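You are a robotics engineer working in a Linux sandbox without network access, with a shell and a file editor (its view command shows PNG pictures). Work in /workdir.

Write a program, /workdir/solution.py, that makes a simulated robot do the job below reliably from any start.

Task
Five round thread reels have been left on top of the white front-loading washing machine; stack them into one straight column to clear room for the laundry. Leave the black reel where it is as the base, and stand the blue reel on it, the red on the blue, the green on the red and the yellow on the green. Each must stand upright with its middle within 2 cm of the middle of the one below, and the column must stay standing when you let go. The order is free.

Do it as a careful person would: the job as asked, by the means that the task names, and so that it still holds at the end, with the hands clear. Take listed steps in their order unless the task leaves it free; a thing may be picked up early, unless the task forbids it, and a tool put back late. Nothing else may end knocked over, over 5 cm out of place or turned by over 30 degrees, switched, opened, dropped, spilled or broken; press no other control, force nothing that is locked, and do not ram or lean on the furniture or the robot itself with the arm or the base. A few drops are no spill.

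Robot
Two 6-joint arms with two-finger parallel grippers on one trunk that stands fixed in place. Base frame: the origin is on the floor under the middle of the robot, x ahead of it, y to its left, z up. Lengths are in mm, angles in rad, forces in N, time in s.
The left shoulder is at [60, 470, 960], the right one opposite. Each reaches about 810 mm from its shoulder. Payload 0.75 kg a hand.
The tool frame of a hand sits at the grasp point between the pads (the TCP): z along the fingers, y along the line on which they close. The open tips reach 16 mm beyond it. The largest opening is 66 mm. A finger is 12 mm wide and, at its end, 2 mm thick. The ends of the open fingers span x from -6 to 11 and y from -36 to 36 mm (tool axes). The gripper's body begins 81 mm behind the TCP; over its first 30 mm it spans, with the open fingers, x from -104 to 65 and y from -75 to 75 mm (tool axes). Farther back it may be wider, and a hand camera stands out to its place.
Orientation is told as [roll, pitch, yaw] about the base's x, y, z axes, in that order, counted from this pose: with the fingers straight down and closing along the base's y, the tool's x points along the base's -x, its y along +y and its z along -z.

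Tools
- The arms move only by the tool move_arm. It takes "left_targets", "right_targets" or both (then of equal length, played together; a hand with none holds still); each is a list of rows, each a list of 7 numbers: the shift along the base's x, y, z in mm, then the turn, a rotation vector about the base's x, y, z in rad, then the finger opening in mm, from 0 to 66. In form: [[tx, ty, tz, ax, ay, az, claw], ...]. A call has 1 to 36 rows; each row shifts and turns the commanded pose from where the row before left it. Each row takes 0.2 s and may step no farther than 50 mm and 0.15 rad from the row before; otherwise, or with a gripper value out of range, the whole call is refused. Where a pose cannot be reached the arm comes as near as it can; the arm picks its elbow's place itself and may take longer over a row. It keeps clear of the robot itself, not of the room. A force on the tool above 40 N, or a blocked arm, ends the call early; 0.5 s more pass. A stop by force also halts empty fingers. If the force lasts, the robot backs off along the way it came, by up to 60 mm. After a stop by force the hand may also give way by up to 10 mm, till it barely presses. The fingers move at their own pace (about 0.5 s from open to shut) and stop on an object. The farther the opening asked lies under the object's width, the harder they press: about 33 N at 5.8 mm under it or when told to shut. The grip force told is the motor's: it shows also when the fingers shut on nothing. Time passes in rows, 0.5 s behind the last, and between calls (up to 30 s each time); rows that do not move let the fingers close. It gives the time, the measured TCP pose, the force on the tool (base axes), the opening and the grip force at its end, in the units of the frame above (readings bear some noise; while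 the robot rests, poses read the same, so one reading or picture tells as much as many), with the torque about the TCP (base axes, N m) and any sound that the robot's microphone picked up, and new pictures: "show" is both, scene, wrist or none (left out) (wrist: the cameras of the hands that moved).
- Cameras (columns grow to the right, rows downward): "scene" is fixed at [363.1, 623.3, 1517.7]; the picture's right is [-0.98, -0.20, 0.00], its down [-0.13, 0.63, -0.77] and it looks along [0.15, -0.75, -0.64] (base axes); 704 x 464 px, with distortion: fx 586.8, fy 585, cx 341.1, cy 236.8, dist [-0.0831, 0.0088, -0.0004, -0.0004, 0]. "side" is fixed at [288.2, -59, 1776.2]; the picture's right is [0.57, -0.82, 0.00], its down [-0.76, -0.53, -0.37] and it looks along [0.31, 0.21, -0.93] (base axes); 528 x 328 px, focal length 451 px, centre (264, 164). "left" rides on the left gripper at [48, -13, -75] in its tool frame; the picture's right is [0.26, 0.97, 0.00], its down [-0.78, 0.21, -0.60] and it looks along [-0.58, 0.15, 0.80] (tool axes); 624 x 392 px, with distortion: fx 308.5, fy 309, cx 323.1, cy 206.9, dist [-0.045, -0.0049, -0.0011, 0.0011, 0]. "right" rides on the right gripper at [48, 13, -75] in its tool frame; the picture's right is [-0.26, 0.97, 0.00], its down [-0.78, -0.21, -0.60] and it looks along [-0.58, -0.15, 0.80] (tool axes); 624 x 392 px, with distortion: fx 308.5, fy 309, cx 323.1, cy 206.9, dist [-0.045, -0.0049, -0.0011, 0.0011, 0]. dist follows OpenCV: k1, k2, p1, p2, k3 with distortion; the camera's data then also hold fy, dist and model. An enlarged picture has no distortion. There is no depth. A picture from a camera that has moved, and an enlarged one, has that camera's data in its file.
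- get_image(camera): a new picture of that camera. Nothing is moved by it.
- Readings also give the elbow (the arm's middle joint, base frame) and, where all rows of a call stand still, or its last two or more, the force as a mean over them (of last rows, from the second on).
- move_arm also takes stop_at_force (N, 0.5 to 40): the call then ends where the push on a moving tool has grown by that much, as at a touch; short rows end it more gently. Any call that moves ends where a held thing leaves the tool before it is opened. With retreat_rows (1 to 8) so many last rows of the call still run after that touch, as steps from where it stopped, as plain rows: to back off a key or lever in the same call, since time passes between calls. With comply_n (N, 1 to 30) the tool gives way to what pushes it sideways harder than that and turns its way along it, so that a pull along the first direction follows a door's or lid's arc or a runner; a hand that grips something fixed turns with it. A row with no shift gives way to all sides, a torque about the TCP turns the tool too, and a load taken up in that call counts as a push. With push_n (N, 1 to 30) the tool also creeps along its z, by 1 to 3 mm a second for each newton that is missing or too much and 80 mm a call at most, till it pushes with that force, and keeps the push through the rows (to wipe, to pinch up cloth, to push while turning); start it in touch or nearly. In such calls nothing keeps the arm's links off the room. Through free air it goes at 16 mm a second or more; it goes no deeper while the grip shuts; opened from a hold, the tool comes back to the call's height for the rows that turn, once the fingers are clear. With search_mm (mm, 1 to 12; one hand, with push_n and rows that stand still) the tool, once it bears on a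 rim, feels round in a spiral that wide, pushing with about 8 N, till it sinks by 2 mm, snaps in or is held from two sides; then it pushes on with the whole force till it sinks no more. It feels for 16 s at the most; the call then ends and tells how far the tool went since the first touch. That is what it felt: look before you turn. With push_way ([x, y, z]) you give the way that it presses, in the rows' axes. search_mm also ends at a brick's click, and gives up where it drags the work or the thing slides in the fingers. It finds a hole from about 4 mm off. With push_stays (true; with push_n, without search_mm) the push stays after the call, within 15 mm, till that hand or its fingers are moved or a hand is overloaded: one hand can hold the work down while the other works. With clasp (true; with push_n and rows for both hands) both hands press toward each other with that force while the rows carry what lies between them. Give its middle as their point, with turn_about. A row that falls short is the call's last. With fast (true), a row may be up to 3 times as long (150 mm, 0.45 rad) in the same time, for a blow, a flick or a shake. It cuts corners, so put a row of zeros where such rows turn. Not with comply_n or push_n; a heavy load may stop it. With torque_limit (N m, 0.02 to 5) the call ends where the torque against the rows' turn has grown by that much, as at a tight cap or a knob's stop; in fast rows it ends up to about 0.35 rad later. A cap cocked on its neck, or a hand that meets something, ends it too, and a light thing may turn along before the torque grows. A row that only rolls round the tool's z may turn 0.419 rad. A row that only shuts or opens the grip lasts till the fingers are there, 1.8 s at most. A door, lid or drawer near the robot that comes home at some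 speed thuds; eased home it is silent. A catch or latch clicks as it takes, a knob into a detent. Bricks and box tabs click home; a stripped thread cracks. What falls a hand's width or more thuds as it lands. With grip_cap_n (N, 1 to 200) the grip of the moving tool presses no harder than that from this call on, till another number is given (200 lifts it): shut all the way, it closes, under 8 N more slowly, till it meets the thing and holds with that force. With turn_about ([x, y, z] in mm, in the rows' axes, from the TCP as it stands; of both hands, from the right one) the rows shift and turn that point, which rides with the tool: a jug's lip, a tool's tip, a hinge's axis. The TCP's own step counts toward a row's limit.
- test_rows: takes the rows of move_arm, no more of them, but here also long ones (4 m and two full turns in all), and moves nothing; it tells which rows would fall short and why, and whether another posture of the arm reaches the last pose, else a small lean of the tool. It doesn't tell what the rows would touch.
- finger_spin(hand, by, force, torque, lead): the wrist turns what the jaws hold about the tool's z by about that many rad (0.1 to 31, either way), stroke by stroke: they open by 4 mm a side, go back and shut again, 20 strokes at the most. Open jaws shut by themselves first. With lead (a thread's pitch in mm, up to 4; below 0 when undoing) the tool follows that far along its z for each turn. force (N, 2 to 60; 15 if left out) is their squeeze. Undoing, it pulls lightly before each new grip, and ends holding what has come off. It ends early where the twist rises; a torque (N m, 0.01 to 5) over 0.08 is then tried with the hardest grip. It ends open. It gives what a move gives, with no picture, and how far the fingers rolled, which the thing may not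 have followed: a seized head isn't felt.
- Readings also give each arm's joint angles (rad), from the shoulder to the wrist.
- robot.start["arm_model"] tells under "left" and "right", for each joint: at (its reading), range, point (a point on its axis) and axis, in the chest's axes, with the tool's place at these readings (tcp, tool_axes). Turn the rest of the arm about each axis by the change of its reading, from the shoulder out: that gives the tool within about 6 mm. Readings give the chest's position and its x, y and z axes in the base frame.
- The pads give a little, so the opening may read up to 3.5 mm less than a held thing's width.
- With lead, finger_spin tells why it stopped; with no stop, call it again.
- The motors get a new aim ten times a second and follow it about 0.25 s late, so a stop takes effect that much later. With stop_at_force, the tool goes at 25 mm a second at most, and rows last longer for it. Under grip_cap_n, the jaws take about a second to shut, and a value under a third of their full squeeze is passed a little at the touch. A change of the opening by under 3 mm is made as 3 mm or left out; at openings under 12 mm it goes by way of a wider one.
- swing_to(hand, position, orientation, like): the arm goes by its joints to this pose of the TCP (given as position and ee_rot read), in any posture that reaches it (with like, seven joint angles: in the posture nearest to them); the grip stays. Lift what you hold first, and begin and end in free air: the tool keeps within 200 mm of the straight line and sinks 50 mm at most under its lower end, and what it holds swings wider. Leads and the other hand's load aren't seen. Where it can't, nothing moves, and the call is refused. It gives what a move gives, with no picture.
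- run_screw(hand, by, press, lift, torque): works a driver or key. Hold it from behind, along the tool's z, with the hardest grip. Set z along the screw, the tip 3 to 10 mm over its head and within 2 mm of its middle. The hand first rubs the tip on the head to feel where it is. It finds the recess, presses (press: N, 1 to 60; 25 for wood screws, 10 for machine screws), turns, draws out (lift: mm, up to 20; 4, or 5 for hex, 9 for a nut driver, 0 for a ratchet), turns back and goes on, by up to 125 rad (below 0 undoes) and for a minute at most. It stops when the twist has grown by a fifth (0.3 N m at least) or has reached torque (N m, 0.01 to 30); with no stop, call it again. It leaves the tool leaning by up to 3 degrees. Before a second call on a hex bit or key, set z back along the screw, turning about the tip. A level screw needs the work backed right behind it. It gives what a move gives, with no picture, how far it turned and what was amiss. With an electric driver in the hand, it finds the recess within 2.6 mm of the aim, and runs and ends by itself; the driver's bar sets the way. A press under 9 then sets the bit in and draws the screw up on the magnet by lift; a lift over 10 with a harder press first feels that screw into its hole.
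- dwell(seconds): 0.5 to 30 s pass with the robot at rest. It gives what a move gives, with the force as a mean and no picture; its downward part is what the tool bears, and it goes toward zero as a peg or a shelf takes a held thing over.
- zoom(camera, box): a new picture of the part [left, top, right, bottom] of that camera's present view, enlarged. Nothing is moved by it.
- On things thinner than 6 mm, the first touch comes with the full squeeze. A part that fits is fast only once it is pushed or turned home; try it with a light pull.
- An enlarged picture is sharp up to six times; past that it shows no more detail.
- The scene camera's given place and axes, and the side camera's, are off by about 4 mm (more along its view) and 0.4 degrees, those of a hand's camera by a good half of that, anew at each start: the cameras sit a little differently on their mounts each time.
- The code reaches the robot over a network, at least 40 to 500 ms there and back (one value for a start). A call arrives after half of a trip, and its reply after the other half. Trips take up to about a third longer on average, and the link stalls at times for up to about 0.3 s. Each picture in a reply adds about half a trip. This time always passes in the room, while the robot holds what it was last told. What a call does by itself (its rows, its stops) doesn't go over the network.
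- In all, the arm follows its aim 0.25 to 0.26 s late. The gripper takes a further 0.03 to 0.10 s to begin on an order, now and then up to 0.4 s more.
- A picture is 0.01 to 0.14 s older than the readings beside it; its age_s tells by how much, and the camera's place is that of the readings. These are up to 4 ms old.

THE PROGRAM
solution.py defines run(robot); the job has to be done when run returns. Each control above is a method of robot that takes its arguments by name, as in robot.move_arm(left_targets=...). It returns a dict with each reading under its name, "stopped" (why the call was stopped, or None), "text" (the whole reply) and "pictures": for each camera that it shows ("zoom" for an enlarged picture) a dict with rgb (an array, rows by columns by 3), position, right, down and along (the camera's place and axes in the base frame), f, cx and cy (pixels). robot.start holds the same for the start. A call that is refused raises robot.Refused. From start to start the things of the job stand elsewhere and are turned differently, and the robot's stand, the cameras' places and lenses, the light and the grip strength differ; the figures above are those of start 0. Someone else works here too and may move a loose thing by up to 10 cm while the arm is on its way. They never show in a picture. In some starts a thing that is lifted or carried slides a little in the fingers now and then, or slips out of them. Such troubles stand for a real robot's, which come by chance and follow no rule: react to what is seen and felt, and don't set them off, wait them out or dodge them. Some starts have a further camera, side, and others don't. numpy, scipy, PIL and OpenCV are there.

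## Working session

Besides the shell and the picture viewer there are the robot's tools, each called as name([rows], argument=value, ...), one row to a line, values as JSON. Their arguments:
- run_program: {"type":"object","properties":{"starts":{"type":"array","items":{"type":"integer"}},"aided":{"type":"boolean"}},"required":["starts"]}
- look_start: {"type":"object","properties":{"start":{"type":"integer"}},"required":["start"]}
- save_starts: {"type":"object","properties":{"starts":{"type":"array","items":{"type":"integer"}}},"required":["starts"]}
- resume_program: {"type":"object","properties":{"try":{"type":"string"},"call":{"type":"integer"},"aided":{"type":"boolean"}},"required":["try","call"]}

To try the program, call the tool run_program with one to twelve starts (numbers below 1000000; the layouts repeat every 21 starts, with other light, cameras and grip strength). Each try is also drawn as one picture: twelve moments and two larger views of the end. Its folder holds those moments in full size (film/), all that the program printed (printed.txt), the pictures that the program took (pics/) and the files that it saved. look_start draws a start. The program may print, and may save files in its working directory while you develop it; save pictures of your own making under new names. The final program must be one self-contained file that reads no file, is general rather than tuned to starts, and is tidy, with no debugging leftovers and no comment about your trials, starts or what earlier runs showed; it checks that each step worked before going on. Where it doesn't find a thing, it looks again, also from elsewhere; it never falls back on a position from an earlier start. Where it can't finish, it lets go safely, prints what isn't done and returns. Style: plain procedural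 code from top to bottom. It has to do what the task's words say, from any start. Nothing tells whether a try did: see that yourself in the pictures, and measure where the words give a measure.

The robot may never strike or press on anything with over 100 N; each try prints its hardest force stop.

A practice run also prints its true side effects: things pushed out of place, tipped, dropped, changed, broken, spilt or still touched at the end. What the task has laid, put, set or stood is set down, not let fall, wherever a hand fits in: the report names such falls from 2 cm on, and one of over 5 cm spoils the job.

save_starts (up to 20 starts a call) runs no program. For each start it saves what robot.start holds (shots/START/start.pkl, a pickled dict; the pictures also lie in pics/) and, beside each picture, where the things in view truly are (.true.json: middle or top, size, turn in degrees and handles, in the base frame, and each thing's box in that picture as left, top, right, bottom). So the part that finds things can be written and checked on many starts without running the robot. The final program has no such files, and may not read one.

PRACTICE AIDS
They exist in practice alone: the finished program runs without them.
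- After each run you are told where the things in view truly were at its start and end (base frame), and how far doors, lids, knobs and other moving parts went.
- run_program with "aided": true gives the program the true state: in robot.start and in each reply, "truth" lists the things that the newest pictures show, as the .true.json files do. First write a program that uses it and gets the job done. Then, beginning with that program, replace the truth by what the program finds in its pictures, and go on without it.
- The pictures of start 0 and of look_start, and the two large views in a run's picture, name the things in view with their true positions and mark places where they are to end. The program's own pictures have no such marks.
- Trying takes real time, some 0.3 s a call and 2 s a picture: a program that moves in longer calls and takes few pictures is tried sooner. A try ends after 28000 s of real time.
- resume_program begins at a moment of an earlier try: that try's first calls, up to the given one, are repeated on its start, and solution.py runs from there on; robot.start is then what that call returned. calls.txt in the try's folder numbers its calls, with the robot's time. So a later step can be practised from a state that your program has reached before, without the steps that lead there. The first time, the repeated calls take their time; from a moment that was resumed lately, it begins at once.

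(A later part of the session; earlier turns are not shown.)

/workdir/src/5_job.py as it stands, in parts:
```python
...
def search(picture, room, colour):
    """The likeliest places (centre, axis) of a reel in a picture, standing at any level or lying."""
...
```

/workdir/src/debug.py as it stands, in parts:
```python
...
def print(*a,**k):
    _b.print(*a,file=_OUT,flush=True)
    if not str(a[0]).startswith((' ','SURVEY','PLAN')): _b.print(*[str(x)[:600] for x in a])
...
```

```bash
cd /workdir && cat src/5_job.py
```

```text
# ---------------------------------------------------------------- finding things

def search(picture, room, colour):
    """The likeliest places (centre, axis) of a reel in a picture, standing at any level or lying."""
    if room["top"] is None:
        found = reel_candidates(picture, colour, np.arange(*SPACE_Z, 40), [UP], 3)
    else:
        found = (reel_candidates(picture, colour, room["top"] + HEIGHT * (np.arange(5) + 0.5), [UP], 3)
                 + reel_candidates(picture, colour, [room["top"] + FLANGE],
                                   [heading(angle) for angle in np.arange(12) * np.pi / 12], 3))
    return [(centre, axis) for _, centre, axis in sorted(found, key=lambda candidate: -candidate[0])[:4]]


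def confirm(picture, room, colour, centre, axis):
    """The reel's centre and axis if its outline fits there, at a height where a reel can rest; else None."""
    mask, eye = colour_mask(picture, colour), picture["position"]
    centres = eye + np.outer(np.linspace(0.85, 1.15, 11), centre - eye)
    centres = (centres[:, None] + grid((-3, 0, 3), (-3, 0, 3)) @ [picture["right"], picture["down"]]).reshape(-1, 3)
    centre = centres[match_reels(picture, mask, centres, axis).argmax()]
    centre, axis, quality, _ = fit_reel(picture, mask, centre, axis, centre, 60, 0.03 if axis[2] else 0.15)
    if quality < 0.45:
        return None
    if is_upright((centre, axis)):
        axis = UP
    if room["top"] is None:
        return centre, axis
    if is_upright((centre, axis)):
        height = room["top"] + HEIGHT * (np.clip(np.floor((centre[2] - room["top"]) / HEIGHT), 0, 4) + 0.5)
    else:
        height, axis = room["top"] + FLANGE, unit(axis * [1, 1, 0])
    if abs(height - centre[2]) > 35:
        return None
    return eye + (centre - eye) * (height - eye[2]) / (centre[2] - eye[2]), axis


def missing_reels(room):
    held = [arm["held"]["colour"] for arm in room["arms"] if arm["held"]]
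    return [colour for colour in ORDER if colour not in held and colour not in room["reels"]]


def is_hidden(picture, point, things, radius):
    """Whether one of the things (points with this radius) lies between the camera and the point."""
    sight_line, offsets = unit(point - picture["position"]), np.reshape(things, (-1, 3)) - point
    return ((np.linalg.norm(np.cross(offsets, sight_line), axis=1) < radius) & (offsets @ sight_line < -FLANGE)).any()


def find_from_fixed(robot, room, camera):
    """Find the missing reels in a fixed camera's picture, and measure each in an enlarged one."""
    picture = room["pictures"][camera] = robot.get_image(camera=camera)["pictures"][camera]
    size = np.array(picture["rgb"].shape[1::-1])
    for colour in missing_reels(room):
        for centre, axis in search(picture, room, colour):
            corner = np.clip(project(picture, centre) - size / 10, 0, size - size / 5)
            box = [int(value) for value in (*corner, *(corner + size / 5))]
            reel = confirm(robot.zoom(camera=camera, box=box)["pictures"]["zoom"], room, colour, centre, axis)
            if reel:
                room["reels"][colour] = reel
                break


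def find_from_hand(robot, room, arm):
    """Find the missing reels in a hand's picture, taking its bearings from a known reel."""
    picture = hand_picture(robot, arm)
    if any(register(arm, picture, colour, reel, 45) for colour, reel in room["reels"].items()
           if in_view(picture["rgb"], project(picture, reel[0]), 40)):
        picture = hand_picture(robot, arm)
    for colour in missing_reels(room):
        for centre, axis in search(picture, room, colour):
            reel = confirm(picture, room, colour, centre, axis)
            if reel:
                room["reels"][colour] = reel
                break


def find_from_elsewhere(robot, room):
    """Look for the missing reels with the free hands, from where they are and then from other places."""
    for y, arm in itertools.product((None, 0, 200, -200), room["arms"]):
        if arm["held"] or not missing_reels(room):
            continue
        if y is not None:
            point = np.array([np.mean(SPACE_X), y, room["top"]])
            way = heading(bearing(arm, point))
            position = arm["shoulder"] + np.clip((point - arm["shoulder"]) @ way - 230, 330, 450) * way
            position[2] = room["top"] + 210
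            slope = np.arctan2(210, np.linalg.norm((point - position)[:2]) + 80)
            travel(robot, room, arm, (position, grip_turn(UP, way, slope + 0.25)))
        find_from_hand(robot, room, arm)
        park(robot, room, arm)


def measure_top(robot, room):
    """Find the height of the machine's top, and a part of it that is safe to use, from the reels on it."""
    for camera in room["cameras"]:
        if len(room["reels"]) < 3:
            find_from_fixed(robot, room, camera)
    for arm in room["arms"]:
        if not room["reels"]:
            find_from_hand(robot, room, arm)
    if not room["reels"]:
        raise Setback("no reel is seen")
    centres = np.array([centre for centre, _ in room["reels"].values()])
    room["top"] = np.median(centres[centres[:, 2] < centres[:, 2].min() + 35, 2]) - HEIGHT / 2
    room["ground"] = Delaunay((centres[:, None, :2] + grid((-5, 5), (-5, 5))).reshape(-1, 2))
    room["reels"] = {}


def survey(robot, room):
    """Find all reels that are not in a hand, and the cork. A reel that others hide keeps its last place."""
    if room["top"] is None:
        measure_top(robot, room)
    last_seen, room["reels"], room["pictures"] = room["reels"], {}, {}
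    for camera in room["cameras"]:
        if missing_reels(room):
            find_from_fixed(robot, room, camera)
            seen = [centre for centre, _ in room["reels"].values()]
            for colour in missing_reels(room):
                if colour in last_seen and is_hidden(room["pictures"][camera], last_seen[colour][0], seen, 40):
                    room["reels"][colour] = last_seen[colour]
    if missing_reels(room):
        print("looking with the hands for:", ", ".join(missing_reels(room)))
        find_from_elsewhere(robot, room)
    find_cork(robot, room, room["pictures"]["scene"])
    if "black" in room["reels"] and is_upright(room["reels"]["black"]):
        room["base"] = room["reels"]["black"][0]


def find_cork(robot, room, scene):
    """Note where the cork stands; where only another camera shows it, it gets a wider margin."""
    others = [room["reels"]["yellow"][0]] if "yellow" in room["reels"] else []
    cork = cork_in(scene, room["top"], others)
    if cork is not None:
        room["corks"] = [(cork, CORK_RADIUS + 4)]
    if room["corks"] is None:
        views = [([robot.get_image(camera=camera)["pictures"][camera] for camera in room["cameras"][1:]], 15),
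                 ([hand_picture(robot, arm) for arm in room["arms"]], 30)]
        for pictures, margin in views:
            corks = [cork_in(picture, room["top"], others) for picture in pictures]
            room["corks"] = room["corks"] or [(cork, CORK_RADIUS + margin) for cork in corks if cork is not None]


def check_unmoved(robot, room, arm):
    """See that the fixed camera does not show the bare top where it showed a reel before."""
    picture = robot.get_image(camera="scene")["pictures"]["scene"]
    find_cork(robot, room, picture)
    whitened = colour_mask(picture, "white") - colour_mask(room["pictures"]["scene"], "white")
    position, turn = hand_pose(arm)
    elbow = elbow_at(arm, arm["joints"])
    links = np.vstack([position + hand_shape(arm["grip"]) @ turn.T, np.linspace(arm["shoulder"], elbow, 12),
                       np.linspace(elbow, position - arm["hand"] * turn[:, 2], 12)])
    for colour, (centre, axis) in room["reels"].items():
        middle = project(picture, (3 * centre + reel_shape(centre, axis)) / 4)
        if look_up(whitened, middle).mean() > 0.6 and not is_hidden(picture, centre, links, 70):
            arm["shift"] = np.zeros(3)
            raise Setback(f"the {colour} reel has been moved")


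def register(arm, picture, colour, reel, reach):
    """Find a reel of known place in the hand's picture, within reach of where the hand expects it,
    and correct the hand's place and tilt by it."""
    centre, axis = reel
    mask, steps = colour_mask(picture, colour), np.linspace(-reach, reach, 2 * int(reach / 2.2) + 1)
    offsets = grid(steps, steps, np.linspace(-reach, reach, 7))
    sight_line = unit(centre - picture["position"])
    sideways = unit(np.cross(axis, sight_line))
    centres = centre + offsets @ [sideways, np.cross(sight_line, sideways), sight_line]
    scores = match_reels(picture, mask, centres, axis) - 0.08 * np.linalg.norm(offsets, axis=1) / reach
    seen, seen_axis, quality, _ = fit_reel(picture, mask, centres[scores.argmax()], axis, centre, reach / 3, reach / 500)
    if quality < 0.35 or np.linalg.norm(seen - centre) > 1.5 * reach:
        return False
    correction, position = turn_between(seen_axis, axis), hand_pose(arm)[0]
    arm["tilt"] = correction @ arm["tilt"]
    arm["shift"] = arm["shift"] + centre - position - correction @ (seen - position)
    return True


def find_again(room, arm, picture, colour, reach):
    """Register the hand by a reel; if that is not there, forget its place and the hand's corrections."""
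    if not register(arm, picture, colour, room["reels"][colour], reach):
        del room["reels"][colour]
        arm["shift"], arm["tilt"] = np.zeros(3), np.eye(3)
        raise Setback(f"the {colour} reel is not where it was")


def measure_held(arm, picture):
    """Measure how the reel sits in the fingers; where it no longer fits, seek where it has slid or turned to."""
    held, (position, turn) = arm["held"], hand_pose(arm)
    mask, centre = colour_mask(picture, held["colour"]), position + turn @ held["centre"]
    fits = [fit_reel(picture, mask, centre, turn @ held["axis"], centre, 6, 0.04)]
    if fits[0][2] < 0.62:
        offsets, options = grid(np.arange(-20, 21, 2), (-3, 0, 3), np.arange(-20, 21, 2)), []
        centres = centre + offsets @ turn.T
        for angle in np.linspace(-0.6, 0.6, 9):
            axis = turn @ rotation([0, angle, 0]) @ held["axis"]
            scores = match_reels(picture, mask, centres, axis) - 0.003 * np.linalg.norm(offsets, axis=1)
            options.append((scores.max() - 0.1 * abs(angle), centres[scores.argmax()], axis))
        _, centre, axis = max(options, key=lambda option: option[0])
        fits.append(fit_reel(picture, mask, centre, axis, centre, 10, 0.2))
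    centre, axis, quality, _ = fits[-1] if fits[-1][2] > fits[0][2] + 0.06 else fits[0]
    if quality < 0.35:
        raise Setback(f"the {held['colour']} reel is not seen in the fingers")
    held["centre"], held["axis"] = turn.T @ (centre - position), turn.T @ axis


# ---------------------------------------------------------------- handling reels

def park(robot, room, arm):
    """Bring an arm back to where it started, out of the fixed camera's view of the reels."""
    if arm["away"]:
        arm["grip"] = arm["grip"] if arm["held"] else OPEN_WIDE
        travel(robot, room, arm, in_room(arm, arm["home"]))
        swing_home(robot, arm)
        arm["away"] = False


def withdraw(robot, room, arm):
    """Lift the hand off whatever stands between its fingers and park it, going on after a stop."""
    for _ in range(3):
        try:
            if arm["away"] and gaps_along(room, arm, [arm["joints"]])[0] < 40:
                move(robot, arm, [raised_pose(arm, *RETREAT)], pace=10.0)
            park(robot, room, arm)
        except (Setback, robot.Refused) as setback:
            print(setback)


def pick(robot, room, arm, colour, poses):
    """Close in on the reel under the eye of the hand's camera, grip it and lift it."""
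    reel = room["reels"][colour]
    opening = arm["grip"] = OPEN_TO_PICK if is_upright(reel) else OPEN_LOW
    travel(robot, room, arm, poses[0])
    find_again(room, arm, hand_picture(robot, arm), colour, 45)
    for pose, reach in zip(poses[:-1], (14, 12, 8)):
        settle(robot, arm, pose, 3.0)
        find_again(room, arm, hand_picture(robot, arm), colour, reach)
        if reach > 8:
            check_unmoved(robot, room, arm)
    for _ in range(3):
        settle(robot, arm, poses[-1], 1.5)
        find_again(room, arm, hand_picture(robot, arm), colour, 6)
        miss = poses[-1][1].T @ (hand_pose(arm)[0] - poses[-1][0])
        if abs(miss[1]) < 2 and np.linalg.norm(miss) < 4:
            break
    position, turn = hand_pose(arm)
    set_grip(robot, arm, 2 * FLANGE + 6)
    set_grip(robot, arm, 0)
    if not 1.5 * THREAD < arm["opening"] < 2 * FLANGE + 4:
        set_grip(robot, arm, opening)
        raise Setback(f"the fingers did not close on the {colour} reel")
    axis = turn.T @ reel[1]
    arm["held"] = {"colour": colour, "centre": turn.T @ (reel[0] - position), "axis": -np.sign(axis[0]) * axis,
                   "tries": 0}
    del room["reels"][colour]
    move(robot, arm, [raised_pose(arm, 25), (poses[1][0] + 35 * UP, turn)], pace=8.0)
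    measure_held(arm, hand_picture(robot, arm))


def foot_offset(arm, target):
    """How far the held reel's foot is beside its place, and its rim's lowest point above it."""
    position, turn = hand_pose(arm)
    axis = turn @ arm["held"]["axis"]
    offset = position + turn @ arm["held"]["centre"] - HEIGHT / 2 * axis - (target - HEIGHT / 2 * UP)
    return np.hypot(*offset[:2]), offset[2] - FLANGE * np.hypot(*axis[:2])


def let_go(robot, room, arm, place):
    colour, arm["held"] = arm["held"]["colour"], None
    room["reels"][colour] = (place, UP)
    set_grip(robot, arm, 2 * FLANGE + 4)
    set_grip(robot, arm, OPEN_WIDE if place[2] > room["top"] + HEIGHT else OPEN_TO_PICK)
    if arm["opening"] < OPEN_TO_PICK - 6:
        raise Setback("the fingers did not open")


def lower(robot, arm, distance):
    """Lower the hand gently, and tell whether it sank."""
    position, turn = hand_pose(arm)
    move(robot, arm, [(position - distance * UP, turn)], pace=1.5)
    return position[2] - hand_pose(arm)[0][2] > 0.8


def measure_both(robot, room, arm, base, reach):
    """Measure the held reel and the base reel in one picture. From close by the base may be out of view."""
    picture, reel = hand_picture(robot, arm), room["reels"][base]
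    measure_held(arm, picture)
    shown = in_view(picture["rgb"], project(picture, outline(picture["position"], *reel, 0)[0]), 3).mean()
    if reach > HOVER or shown > 0.42:
        find_again(room, arm, picture, base, reach)
        return True
    return shown > 0.28 and register(arm, picture, base, reel, reach)


def stack(robot, room, arm, base, way):
    """Stand the held reel on the base reel, a little toward the column's axis, measuring one against the other."""
    held, below = arm["held"], room["reels"][base][0]
    target = below + HEIGHT * UP + (room["base"] - below) * [0.4, 0.4, 0]
    travel(robot, room, arm, place_poses(arm, held, target, way)[0])
    measure_both(robot, room, arm, base, 40)
    for step, reach in ((0, 14), (1, 12)):
        settle(robot, arm, place_poses(arm, held, target, way)[step], 3.0)
        measure_both(robot, room, arm, base, reach)
        check_unmoved(robot, room, arm)
    for pose in place_poses(arm, held, target, way)[2:]:
        settle(robot, arm, pose, 2.0)
    stalls = 0
    for allowed in np.linspace(3.5, 7, 16):
        seen = measure_both(robot, room, arm, base, 7)
        beside, gap = foot_offset(arm, target)
        touches = (seen and gap < (2.5 if stalls else 0.7)) or (stalls >= 2 and gap < 7)
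        if touches and beside < allowed:
            let_go(robot, room, arm, target)
            return
        if gap < -9:
            break
        if beside > (allowed - 1 if gap > 4.5 else allowed):
            if gap < 4.5:
                move(robot, arm, [raised_pose(arm, HOVER + 2)], pace=4.0)
            settle(robot, arm, place_pose(held, target, way, HOVER), 1.2)
            stalls = 0
        else:
            stalls = 0 if lower(robot, arm, max(gap - (3 if seen else 5), 2.5)) else stalls + 1
    raise Setback(f"the {held['colour']} reel could not be lined up with the {base} one")


def set_down(robot, room, arm, spot, way):
    """Stand the held reel on the top, lowering it till the hand sinks no more."""
    held = arm["held"]
    travel(robot, room, arm, place_pose(held, spot, way, 70, 25))
    for lift in (24, 12):
        measure_held(arm, hand_picture(robot, arm))
        settle(robot, arm, place_pose(held, spot, way, lift), 2.0)
    stalls = 0
    for _ in range(18):
        stalls = 0 if lower(robot, arm, 2.5) else stalls + 1
        if stalls == 2:
            let_go(robot, room, arm, spot)
            return
    raise Setback("the top was not felt under the reel")


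def column_height(room):
    """How many reels, from the black one up, stand as they should. One well off the middle is to be
    set again, unless it already bears another."""
    centres = [room["reels"][colour][0] for colour in itertools.takewhile(
        lambda colour: colour in room["reels"] and is_upright(room["reels"][colour]), ORDER)]
    offsets = []
    for level, centre in enumerate(centres):
        offset = np.linalg.norm((centre - centres[max(level - 1, 0)])[:2])
        if offset > 19 or abs(centre[2] - room["top"] - HEIGHT * (level + 0.5)) > HEIGHT / 2:
            break
        offsets.append(offset)
    return len(offsets) - bool(offsets and offsets[-1] > 11)


def stand_aside(robot, room, arm, spots):
    """Stand the held reel on the first of these spots that the hand reaches, or on another free one."""
    for spot in spots + free_spots(room, arm["held"]["colour"]):
        rating, way = best_place(room, arm, arm["held"], spot)
        if rating > -np.inf:
            set_down(robot, room, arm, spot, way)
            return
    raise Setback(f"there is no place to stand the {arm['held']['colour']} reel")


def bring_next(robot, room, level):
    """Stack the next reel, or stand a reel where it can be taken better. A reel still in a hand comes first.
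    A grasp or a way to the column is listed as failed till it has worked."""
    colour, arm, spot = ORDER[level], next((arm for arm in room["arms"] if arm["held"]), None), None
    if arm is None:
        if colour not in room["reels"] or room["base"] is None:
            raise Setback(f"the {colour} reel is not found")
        _, poses, arm, taken, spot = plan_next(room, level)
        arm["failed"].append(poses[-1])
        pick(robot, room, arm, taken, poses)
        arm["failed"].pop()
    held = arm["held"]
    held["tries"] += 1
    if spot is None and held["colour"] == colour == "black":
        spot = room["base"]
    if spot is None and held["colour"] == colour and held["tries"] <= 3:
        target = place_in_column(room, level)
        rating, way = best_place(room, arm, held, target)
        if rating > -np.inf:
            arm["failed"].append(place_pose(held, target, way, HOVER))
            stack(robot, room, arm, ORDER[level - 1], way)
            arm["failed"].pop()
            return
    stand_aside(robot, room, arm, [] if spot is None else [spot])


def run(robot):
    arms = [new_arm(robot.start, name) for name in ("left", "right")]
    room = {"arms": arms, "cameras": [name for name in ("scene", "side") if name in robot.start["pictures"]],
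            "pictures": {}, "top": None, "ground": None, "base": None, "reels": {}, "corks": None}
    level = 0
    for rounds_left in range(ROUNDS, -1, -1):
        try:
            if rounds_left == ROUNDS:
                for arm in arms:
                    swing_home(robot, arm)
            survey(robot, room)
            level = column_height(room)
            if level == len(ORDER):
                print("done: the five reels stand in one column")
                return
            if rounds_left:
                bring_next(robot, room, level)
            for arm in arms:
                if arm["held"] and not rounds_left:
                    stand_aside(robot, room, arm, [])
        except (Setback, robot.Refused) as setback:
            print(setback)
        for arm in arms:
            withdraw(robot, room, arm)
    print("not done; these reels are not in the column:", ", ".join(ORDER[level:]))
```

```bash
cd /workdir && ls runs | tail -12 && tail -75 runs/011_start1/log.txt | cut -c1-260
```

```text
008_start20
009_start1
009_start14
010_start1
010_start14
010_start20
011_start1
011_start10
011_start14
011_start20
011_start5
011_start7
      move r 2 by [-275.8    9.1  120.1] err [0.3 0.2 0.2] [-0.1 -0.1  0.1] lag [ 1. 41. -5.  0.  0.  2.] q [ 1.1  0.9 -0.   1.7  1.1] F 7 t 468.7
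SURVEY top 853.1 {'black': [608.6, 60.2, 880.6], 'blue': [608.3, 59.0, 935.6], 'red': [609.1, 59.1, 990.6], 'green': [611.5, 59.9, 1045.6], 'yellow': [570.0, -45.0, 880.6]} [([486.0, -120.0, 868.0], 18.0)]
PLAN yellow left pitch 30 swing 10 direct rate 11.5 cpu 0.7
      move l 1 by [ 182.8 -173.7 -157.7] err [-1.2 -1.   0.6] [-0.   0.  -0.2] lag [ 2.  5. -4.  5. -6. -4.] q [ 0.8  0.9  0.3  0.8 -0.4] F 6 t 482.8
   reg yellow 45 True #92 q0.88 v1.00 dshift [ 3.9  1.3 -0.5] shift [1.9 9.8 8.6] tilt [-4.2 -0.9 -0.1]
      move l 1 by [-2.7 -0.3 -0.1] err [  1.9   1.7 -10. ] [0.6 0.4 0.2] lag [-4. 37. -4.  2.  0. -1.] q [ 0.8  1.   0.3  0.8 -0.4] F 23 t 486.0
      move l 1 by [-1.9 -1.7 10. ] err [-0.1  2.2 -8.2] [ 0.6  0.8 -0. ] lag [ -5.  48. -14.   7.  -0.  -6.] q [ 0.8  1.   0.3  0.8 -0.4] F 8 t 487.6
      move l 1 by [ 0.1 -2.2  8.2] err [-1.6 -0.   0.6] [-0.   0.1 -0.4] lag [ -5.  44. -19.  10.  -5. -10.] q [ 0.8  1.   0.3  0.8 -0.4] F 8 t 489.1
   reg yellow 14 True #93 q0.89 v1.00 dshift [-0.5 -0.3 -0.3] shift [1.4 9.5 8.3] tilt [-4.3 -0.8 -0.1]
      move l 1 by [ 39.8 -26.4 -63.8] err [-0.8  0.2 -0.9] [ 0.   0.3 -0.2] lag [  0.   5.  -2.  20.  -3. -17.] q [ 0.6  1.1  1.   0.3 -1.1] F 7 t 494.8
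   reg yellow 12 True #94 q0.88 v1.00 dshift [-5.2 -8.8 -3.8] shift [-3.7  0.8  4.6] tilt [-4.9  0.  -0.1]
      move l 1 by [ 34.3 -11.4 -15.3] err [-1.7  0.5 -0.6] [0.4 0.2 0. ] lag [  2.   2.  -9.   7. -11.  -7.] q [ 0.5  0.9  0.9  0.3 -0.9] F 9 t 502.8
   reg yellow 8 True #95 q0.75 v1.00 dshift [ 2.5 -1.4  1.5] shift [-1.2 -0.7  6.1] tilt [-5.2  0.3 -0.1]
      move l 1 by [ 16.8 -11.6 -13.5] err [-1.3  0.7  0.2] [ 0.1  0.1 -0.2] lag [  0.  -1. -15.   3.  -2.  -3.] q [ 0.4  0.8  0.8  0.3 -0.8] F 6 t 508.8
      move l 1 by [ 1.3 -0.7 -0.2] err [-1.3  0.7 -2. ] [ 0.3  0.1 -0.2] lag [  1.   4. -14.  -3.  -3.   0.] q [ 0.4  0.8  0.8  0.3 -0.8] F 11 t 510.7
      move l 1 by [ 1.3 -0.7  2. ] err [-1.5  0.9 -5.8] [ 0.4  0.4 -0.1] lag [  0.  10. -12.   0.  -3.   1.] q [ 0.4  0.8  0.8  0.3 -0.8] F 25 t 512.6
      move l 1 by [ 1.5 -0.9  5.8] err [-1.7  1.  -6. ] [ 0.6  0.6 -0.1] lag [  1.  44. -13.  12.  -2. -14.] q [ 0.4  0.8  0.8  0.3 -0.8] F 8 t 513.9
   reg yellow 6 True #96 q0.69 v1.00 dshift [ 1.4 -0.6  0.5] shift [ 0.2 -1.3  6.6] tilt [-5.1  1.  -0. ]
      move l 1 by [ 0.3 -0.4  5.5] err [ 0.4  0.5 -4.7] [ 0.4  0.  -0.3] lag [-2. 30.  1.  2. -1. -7.] q [ 0.4  0.8  0.9  0.3 -0.9] F 16 t 516.5
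      move l 1 by [-0.4 -0.5  4.7] err [ 0.3  0.3 -4.7] [-0.2  0.2  0.1] lag [ -1.  30.  -6. -13.   5.  14.] q [ 0.4  0.8  0.9  0.3 -0.9] F 17 t 518.4
      move l 1 by [-0.3 -0.3  4.7] err [-0.1  0.8 -5.5] [0.  0.5 0.1] lag [-3. 47. -9.  4.  3.  2.] q [ 0.4  0.8  0.8  0.3 -0.9] F 11 t 519.8
      move l 1 by [ 0.1 -0.8  5.5] err [-0.6  1.4 -5.9] [ 0.8  0.4 -0.4] lag [ -4.  52.  -6.  26.   2. -29.] q [ 0.4  0.8  0.8  0.3 -0.9] F 12 t 521.1
   reg yellow 6 True #97 q0.65 v1.00 dshift [-0.3 -0.1 -0. ] shift [-0.1 -1.4  6.6] tilt [-4.9  1.4 -0. ]
      move l 1 by [ 0.9 -1.3  5.9] err [ 0.1  0.5 -1.9] [ 0.8 -0.6 -0.4] lag [ 0. 25. -2.  3. -5. -2.] q [ 0.4  0.8  0.9  0.3 -0.9] F 9 t 523.6
   reg yellow 6 True #98 q0.65 v1.00 dshift [-0.7  0.4 -0.1] shift [-0.8 -1.   6.5] tilt [-4.9  1.7 -0. ]
      move l 2 by [-44.3  31.5  72.2] err [ 0.1  1.4 -7.2] [ 0.3  0.5 -0.1] lag [-3. 31. -6.  1.  1.  1.] q [ 0.7  1.1  1.   0.3 -1. ] F 17 t 539.4
   held #99 q0.75 v1.00 [-4.4 -0.4 -0.5] pitch 29.3 roll 1.6 open 30.4
   place way: rate 21.9 swing 0
      move l 1 by [-67.9  67.8 201.1] err [-1.   0.4 -4.2] [ 0.3  0.5 -0.1] lag [ -1.  40. -17.   2.   2.   1.] q [ 1.1  1.   0.3  0.9 -0.3] F 10 t 543.6
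   held #100 q0.67 v1.00 [-5.3  0.1 -3. ] pitch 30.6 roll 1.8 open 30.4
   reg green 40 True #101 q0.73 v1.00 dshift [-20.8  21.7 -10.3] shift [-21.6  20.7  -3.8] tilt [-6.1 -5.6 -0.3]
      move l 1 by [ 22.7 -23.4  12.6] err [-1.5 -0.  -2.1] [ 0.4  0.4 -0.2] lag [  1.   6.  -6.   5. -12.  -4.] q [ 0.9  0.6  0.2  1.2 -0.2] F 26 t 555.7
   held #102 q0.70 v1.00 [-4.1 -0.5 -0.4] pitch 29.2 roll 1.7 open 30.4
   reg green 14 True #103 q0.79 v1.00 dshift [-3.1  1.3  6.7] shift [-24.7  22.    2.9] tilt [-5.  -5.5 -0.4]
      move l 1 by [ 83.3 -10.3 -36.9] err [-1.7 -0.9 -1.3] [ 0.   0.1 -0.5] lag [  2.   1. -12.   6.   2.  -7.] q [ 0.8  0.6  0.2  0.8 -0.2] F 11 t 560.3
   held #104 q0.73 v1.00 [-4.4 -0.  -0.6] pitch 29.9 roll 1.2 open 30.4
   reg green 12 True #105 q0.62 v0.75 dshift [ 10.2 -10.7   4.5] shift [-14.5  11.3   7.3] tilt [-4.8 -4.7 -0.4]
      move l 1 by [-8.8 11.3 11. ] err [ 1.9  1.1 -3. ] [0.1 0.2 0.3] lag [-3. 27. -2. -0. -4.  2.] q [ 0.9  0.7  0.2  0.8 -0.2] F 21 t 564.5
      move l 1 by [-1.9 -1.1  3. ] err [ 0.3  0.9 -2.9] [ 0.4  0.5 -0.1] lag [-4. 43. -7.  6. -6. -7.] q [ 0.9  0.7  0.2  0.8 -0.2] F 14 t 565.8
the left arm does not reach that pose
      move l 1 by [-244.8  144.2   14.5] err [ 0.  -0.4  4.5] [-0.5 -0.4 -0.1] lag [  1.  21.  13.  -0. -10.  -1.] q [ 1.3  1.  -0.   1.8 -0.9] F 14 t 573.7
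SURVEY top 853.1 {'black': [608.6, 60.2, 880.6], 'blue': [608.3, 59.0, 935.6], 'red': [609.1, 59.1, 990.6], 'green': [611.5, 59.9, 1045.6]} [([486.0, -120.0, 868.0], 18.0)]
   place way: rate 9.4 swing -10
      move l 1 by [ 164.2 -104.9   10.2] err [-1.5 -0.6 -1.1] [0.2 0.2 0.3] lag [  5.   6.  -6. -10.  -9.  13.] q [ 1.1  0.9 -0.   1.   0.1] F 9 t 585.6
   held #110 q0.81 v1.00 [-4.7 -0.  -1.1] pitch 30.4 roll 1.3 open 30.4
   reg green 40 True #111 q0.89 v1.00 dshift [-11.4  19.9 -14.2] shift [-25.9  31.2  -6.9] tilt [-6.8 -7.2 -0.4]
      move l 1 by [ 13.2 -19.5  14.9] err [-0.5  0.6 -3.7] [ 0.4  0.2 -0.2] lag [ -1.   3. -18.   1.  -2.  -4.] q [ 0.9  0.6 -0.   1.2  0.1] F 20 t 594.2
   held #112 q0.61 v1.00 [-4.9 -0.1 -1.4] pitch 31.9 roll 0.9 open 30.1
   reg green 14 True #113 q0.90 v1.00 dshift [ 1.2 -2.3  8.7] shift [-24.7  28.9   1.8] tilt [-5.7 -5.7 -0.4]
      move l 1 by [ 75.9 -22.4 -43.8] err [-0.5 -1.1 -2.3] [0.1 0.2 0. ] lag [ 4.  9. -2. -6. -4.  7.] q [ 0.9  0.8 -0.1  0.6  0.2] F 9 t 599.4
   held #114 q0.76 v1.00 [-3.9 -0.2 -0.8] pitch 32.0 roll 0.8 open 30.1
   reg green 12 True #115 q0.61 v0.78 dshift [-0.7 -9.2  5.7] shift [-25.4  19.7   7.5] tilt [-5.6 -5.  -0.3]
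      move l 1 by [ 1.2 10.5 16.2] err [  1.2  -0.5 -10.5] [ 0.8  0.9 -0.2] lag [ 2. 54. -8.  0. -7. -0.] q [ 0.9  0.8 -0.2  0.6  0.2] F 9 t 602.1
      move l 1 by [-1.2  0.5 10.5] err [ 0.   1.5 -0.3] [ 0.3 -0.  -0. ] lag [-3. 51. -8.  1. -7. -5.] q [ 0.9  0.8 -0.2  0.6  0.2] F 7 t 603.7
the left arm does not reach that pose
      move l 1 by [-252.2  136.6    9.9] err [0.4 1.4 2.3] [-0.4 -0.4 -0.1] lag [-3. 15. -2. -0. -2. -5.] q [ 1.3  1.  -0.   1.8 -0.9] F 14 t 610.0
SURVEY top 853.1 {'black': [608.6, 60.2, 880.6], 'blue': [608.3, 59.0, 935.6], 'red': [609.1, 59.1, 990.6], 'green': [611.5, 60.0, 1045.6]} [([486.0, -120.0, 868.0], 18.0)]
CRASH Traceback (most recent call last):
  File "solution.py", line 1216, in _
    try: old(_Robot(robot))
         ~~~^^^^^^^^^^^^^^^
  File "solution.py", line 1125, in run
    bring_next(robot, room, level)
    ~~~~~~~~~~^^^^^^^^^^^^^^^^^^^^
  File "solution.py", line 1100, in bring_next
    rating, way = best_place(room, arm, held, target)
                  ~~~~~~~~~~^^^^^^^^^^^^^^^^^^^^^^^^^
  File "solution.py", line 1148, in <lambda>
    globals()[name]=lambda *a,**k: f(old,*a,**k)
                                   ~^^^^^^^^^^^^
  File "solution.py", line 1194, in _
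    if 'tries' in held: print('   place way: rate %.1f swing %.0f'%(r[0],np.degrees(np.arctan2(r[1][1],r[1][0])-bearing(arm,target))))
                                                                                               ~~~~^^^
TypeError: 'NoneType' object is not subscriptable
```

```bash
cd /workdir && grep -v '      move' runs/011_start20/log.txt | tail -50 | cut -c1-260; grep -n "reach" runs/011_start7/log.txt
```

```text
   reg blue 7 True #88 q0.86 v0.39 dshift [ 0.7  0.3 -0.1] shift [3.  2.6 6.2] tilt [5.8 0.6 0. ]
   FOOT beside 2.1 gap 5.4
   held #89 q0.76 v1.00 [ 0.5 -1.4 -0.8] pitch 31.7 roll 0.2 open 30.2
   reg blue 7 True #90 q0.82 v0.42 dshift [-0.  -0.2 -0.3] shift [3.  2.5 5.9] tilt [5.8 0.7 0. ]
   FOOT beside 2.2 gap 3.0
SURVEY top 854.5 {'black': [638.4, -35.2, 882.0], 'blue': [640.2, -33.1, 937.0], 'red': [642.2, -34.3, 992.0], 'green': [708.8, 155.9, 882.0], 'yellow': [689.8, -83.6, 882.0]} [([528.0, -147.0, 869.0], 18.0)]
PLAN green left pitch 45 swing -0 RELAY [570.  45. 882.] rate 4.8 cpu 4.4
   reg green 45 True #96 q0.90 v1.00 dshift [-2.4 -2.4  8.2] shift [-5.3 -8.5  6.8] tilt [ 0.8 -2.6  0. ]
   reg green 14 True #97 q0.79 v1.00 dshift [ 0.2  1.2 -0.7] shift [-5.1 -7.3  6.1] tilt [ 0.5 -2.8  0. ]
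   reg green 12 True #98 q0.91 v1.00 dshift [ 2.4 -2.   0.2] shift [-2.7 -9.4  6.3] tilt [ 0.8 -2.1  0. ]
   reg green 8 True #99 q0.91 v1.00 dshift [ 0.9 -0.5 -0. ] shift [-1.8 -9.8  6.3] tilt [ 0.9 -1.7  0. ]
   reg green 6 True #100 q0.86 v1.00 dshift [ 0.2 -0.4 -0.1] shift [ -1.6 -10.2   6.2] tilt [ 1.1 -1.7  0. ]
   reg green 6 True #101 q0.83 v1.00 dshift [ 0.9 -0.1  0.3] shift [ -0.8 -10.3   6.4] tilt [ 1.  -1.8  0. ]
   held #102 q0.95 v1.00 [ 2.3 -2.6  0.5] pitch 45.0 roll -0.2 open 30.6
   place way: rate 23.5 swing -10
   held #103 q0.80 v1.00 [ 2.  -2.4  1.4] pitch 43.6 roll 0.4 open 30.6
   held #104 q0.73 v1.00 [ 1.8 -2.1  1.1] pitch 44.5 roll -0.1 open 30.6
SURVEY top 854.5 {'black': [638.5, -35.2, 882.0], 'blue': [640.2, -33.1, 937.0], 'red': [642.2, -34.3, 992.0], 'green': [564.7, 49.2, 882.0], 'yellow': [689.8, -83.6, 882.0]} [([528.0, -147.0, 869.0], 18.0)]
PLAN green right pitch 30 swing -20 direct rate 11.3 cpu 0.9
   reg green 45 True #110 q0.85 v1.00 dshift [-2.  -8.  -1.1] shift [ 1.1 -5.5  4.9] tilt [ 5.   1.4 -0. ]
   reg green 14 True #111 q0.88 v1.00 dshift [-1.5 -0.   0. ] shift [-0.4 -5.5  4.9] tilt [4.9 1.  0. ]
   reg green 12 True #112 q0.91 v1.00 dshift [ 1.2  4.9 -1.2] shift [ 0.8 -0.6  3.7] tilt [ 5.7  1.5 -0. ]
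   reg green 8 True #113 q0.86 v1.00 dshift [1.5 1.9 0.4] shift [2.3 1.3 4.1] tilt [ 5.5  1.9 -0. ]
   reg green 6 True #114 q0.80 v1.00 dshift [0.1 1.2 0.2] shift [2.5 2.5 4.4] tilt [ 5.2  2.4 -0.1]
   held #115 q0.79 v1.00 [ 5.5 -1.6  0.2] pitch 30.4 roll 0.1 open 29.8
   place way: rate 14.4 swing 0
   held #116 q0.71 v1.00 [ 4.7 -2.  -1.1] pitch 34.7 roll -0.0 open 29.8
   reg red 40 True #117 q0.83 v1.00 dshift [-18.5 -13.   -4. ] shift [-16.  -10.5   0.3] tilt [ 5.9 -1.3  0.1]
   held #118 q0.43 v1.00 [ 5.7 -2.  -1.2] pitch 44.0 roll -0.0 open 29.8
   reg red 14 True #119 q0.91 v1.00 dshift [0.  1.6 1.9] shift [-16.   -8.9   2.2] tilt [ 5.3 -1.3  0.1]
the right arm does not reach that pose
SURVEY top 854.5 {'black': [638.4, -35.2, 882.0], 'blue': [640.2, -33.1, 937.0], 'red': [642.2, -34.3, 992.0], 'yellow': [689.8, -83.6, 882.0]} [([528.0, -147.0, 869.0], 18.0)]
CRASH Traceback (most recent call last):
  File "solution.py", line 1216, in _
    try: old(_Robot(robot))
         ~~~^^^^^^^^^^^^^^^
  File "solution.py", line 1125, in run
    bring_next(robot, room, level)
    ~~~~~~~~~~^^^^^^^^^^^^^^^^^^^^
  File "solution.py", line 1100, in bring_next
    rating, way = best_place(room, arm, held, target)
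                  ~~~~~~~~~~^^^^^^^^^^^^^^^^^^^^^^^^^
  File "solution.py", line 1148, in <lambda>
    globals()[name]=lambda *a,**k: f(old,*a,**k)
                                   ~^^^^^^^^^^^^
  File "solution.py", line 1194, in _
    if 'tries' in held: print('   place way: rate %.1f swing %.0f'%(r[0],np.degrees(np.arctan2(r[1][1],r[1][0])-bearing(arm,target))))
                                                                                               ~~~~^^^
TypeError: 'NoneType' object is not subscriptable

137:the left arm does not reach that pose
196:the right arm does not reach that pose
```

```bash
cd /workdir && cat > /tmp/d.py <<'EOF'
import re,sys,glob,numpy as np
np.set_printoptions(suppress=True,precision=1,linewidth=200)
def vec(s): return np.array([float(x) for x in s.split()])
rows=[]
for f in sorted(sum([glob.glob('runs/%s*/log.txt'%a) for a in sys.argv[1:]],[])):
    L=open(f).read().split('\n'); arm=None; near=None; placing=False; q=None
    for l in L:
        m=re.match(r'\s+move (\w)',l)
        if m:
            arm=m.group(1); q=vec(re.search(r' q \[(.*?)\]',l).group(1))
        if 'place way' in l: placing=True; near=None; sw=l
        if l.startswith('SURVEY'): placing=False
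        m=re.match(r'\s+reg (\w+) (\d+) True (.*?) dshift \[(.*?)\] shift \[(.*?)\] tilt \[(.*?)\]',l)
        if m and placing:
            if m.group(2)=='12': near=vec(m.group(4))
            elif m.group(2)=='7' and near is not None:
                print(f[5:16],arm,m.group(1),near,vec(m.group(4)),m.group(3),'elbow',q[1],sw.strip()); rows.append((near,vec(m.group(4)))); near=None
A=np.array(rows)
for k in (0,0.4,0.6,0.8): print(k,np.sqrt(((A[:,1]-k*A[:,0])**2).mean(0)),np.abs(A[:,1]-k*A[:,0]).max(0))
EOF
python3 /tmp/d.py 011
```

```text
011_start1/ l black [ 1.2 -3.1 -0.7] [ 4.1 -2.3  0.5] #23 q0.83 v0.36 elbow 0.7 place way: rate 23.9 swing 0
011_start1/ l blue [ 5.7 -5.6  1.3] [ 2.3 -3.   0.2] #46 q0.82 v0.34 elbow 0.6 place way: rate 21.9 swing 0
011_start1/ l red [ 6.3 -7.4  4.1] [ 4.6 -0.9  5.3] #67 q0.69 v0.27 elbow 0.6 place way: rate 22.7 swing 0
011_start10 l black [5.9 1.3 1.5] [ 3.6  0.5 -0. ] #23 q0.81 v0.38 elbow 1.2 place way: rate 23.5 swing 10
011_start10 l blue [4.1 3.1 2.9] [2.6 1.1 1.1] #48 q0.86 v0.36 elbow 1.2 place way: rate 23.0 swing 20
011_start10 l red [5.1 1.4 2.5] [2.6 0.8 2. ] #71 q0.84 v0.39 elbow 0.8 place way: rate 24.0 swing 0
011_start10 l green [5.6 2.5 4.3] [2.9 1.7 2. ] #106 q0.86 v0.38 elbow 0.8 place way: rate 24.0 swing -0
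011_start14 r black [4.2 6.9 1.2] [ 2.7  5.3 -0.1] #36 q0.78 v0.48 elbow 1.0 place way: rate 23.9 swing 0
011_start14 r blue [8.3 5.5 0.8] [ 2.2  3.5 -0.4] #57 q0.67 v0.54 elbow 0.6 place way: rate 20.4 swing 0
011_start14 r red [3.9 3.4 3.6] [6.1 4.2 0.9] #93 q0.87 v0.41 elbow 0.6 place way: rate 22.8 swing 0
011_start14 r green [10.9  0.5  4.1] [4.  1.5 4.1] #120 q0.55 v0.23 elbow 0.7 place way: rate 23.5 swing -0
011_start20 r black [4.6 5.1 0.7] [2.3 2.6 1.3] #38 q0.72 v0.38 elbow 0.6 place way: rate 21.1 swing -10
011_start20 r blue [6.1 5.3 3.1] [3.7 1.1 3.7] #78 q0.74 v0.28 elbow 0.4 place way: rate 20.5 swing -10
011_start5/ r black [ 1.   2.6 -0.1] [ 1.1  1.7 -0.5] #23 q0.83 v0.43 elbow 1.2 place way: rate 22.4 swing 30
011_start5/ r blue [4.2 1.9 2.2] [ 2.4  0.6 -0.5] #48 q0.83 v0.36 elbow 1.3 place way: rate 24.0 swing 0
011_start5/ r red [5.4 1.2 1.8] [ 1.2  0.6 -0.3] #90 q0.87 v0.47 elbow 1.1 place way: rate 24.0 swing 0
011_start5/ r green [2.2 1.1 1.1] [1.9 1.  1.8] #113 q0.88 v0.43 elbow 0.9 place way: rate 24.0 swing 0
011_start7/ l black [ 4.4 -4.1  3. ] [ 3.9 -2.7  1.1] #23 q0.79 v0.34 elbow 0.4 place way: rate 20.3 swing 0
011_start7/ r blue [2.4 2.8 0.8] [ 2.7 -4.4 -1.3] #46 q0.89 v0.38 elbow 0.7 place way: rate 22.6 swing 20
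011_start7/ l red [9.3 0.5 4.4] [ 1.4 -2.3  3.2] #79 q0.79 v0.25 elbow 0.5 place way: rate 8.1 swing -10
011_start7/ r green [1.2 9.2 0.9] [ 4.7 -2.3  1.9] #110 q0.72 v0.30 elbow 0.6 place way: rate 3.7 swing 10
0 [3.2 2.5 2.1] [6.1 5.3 5.3]
0.4 [1.9 2.2 1.4] [4.5 6.  3.7]
0.6 [2.  2.5 1.3] [4.2 7.8 2.8]
0.8 [2.6 3.  1.3] [6.  9.7 2.3]
```

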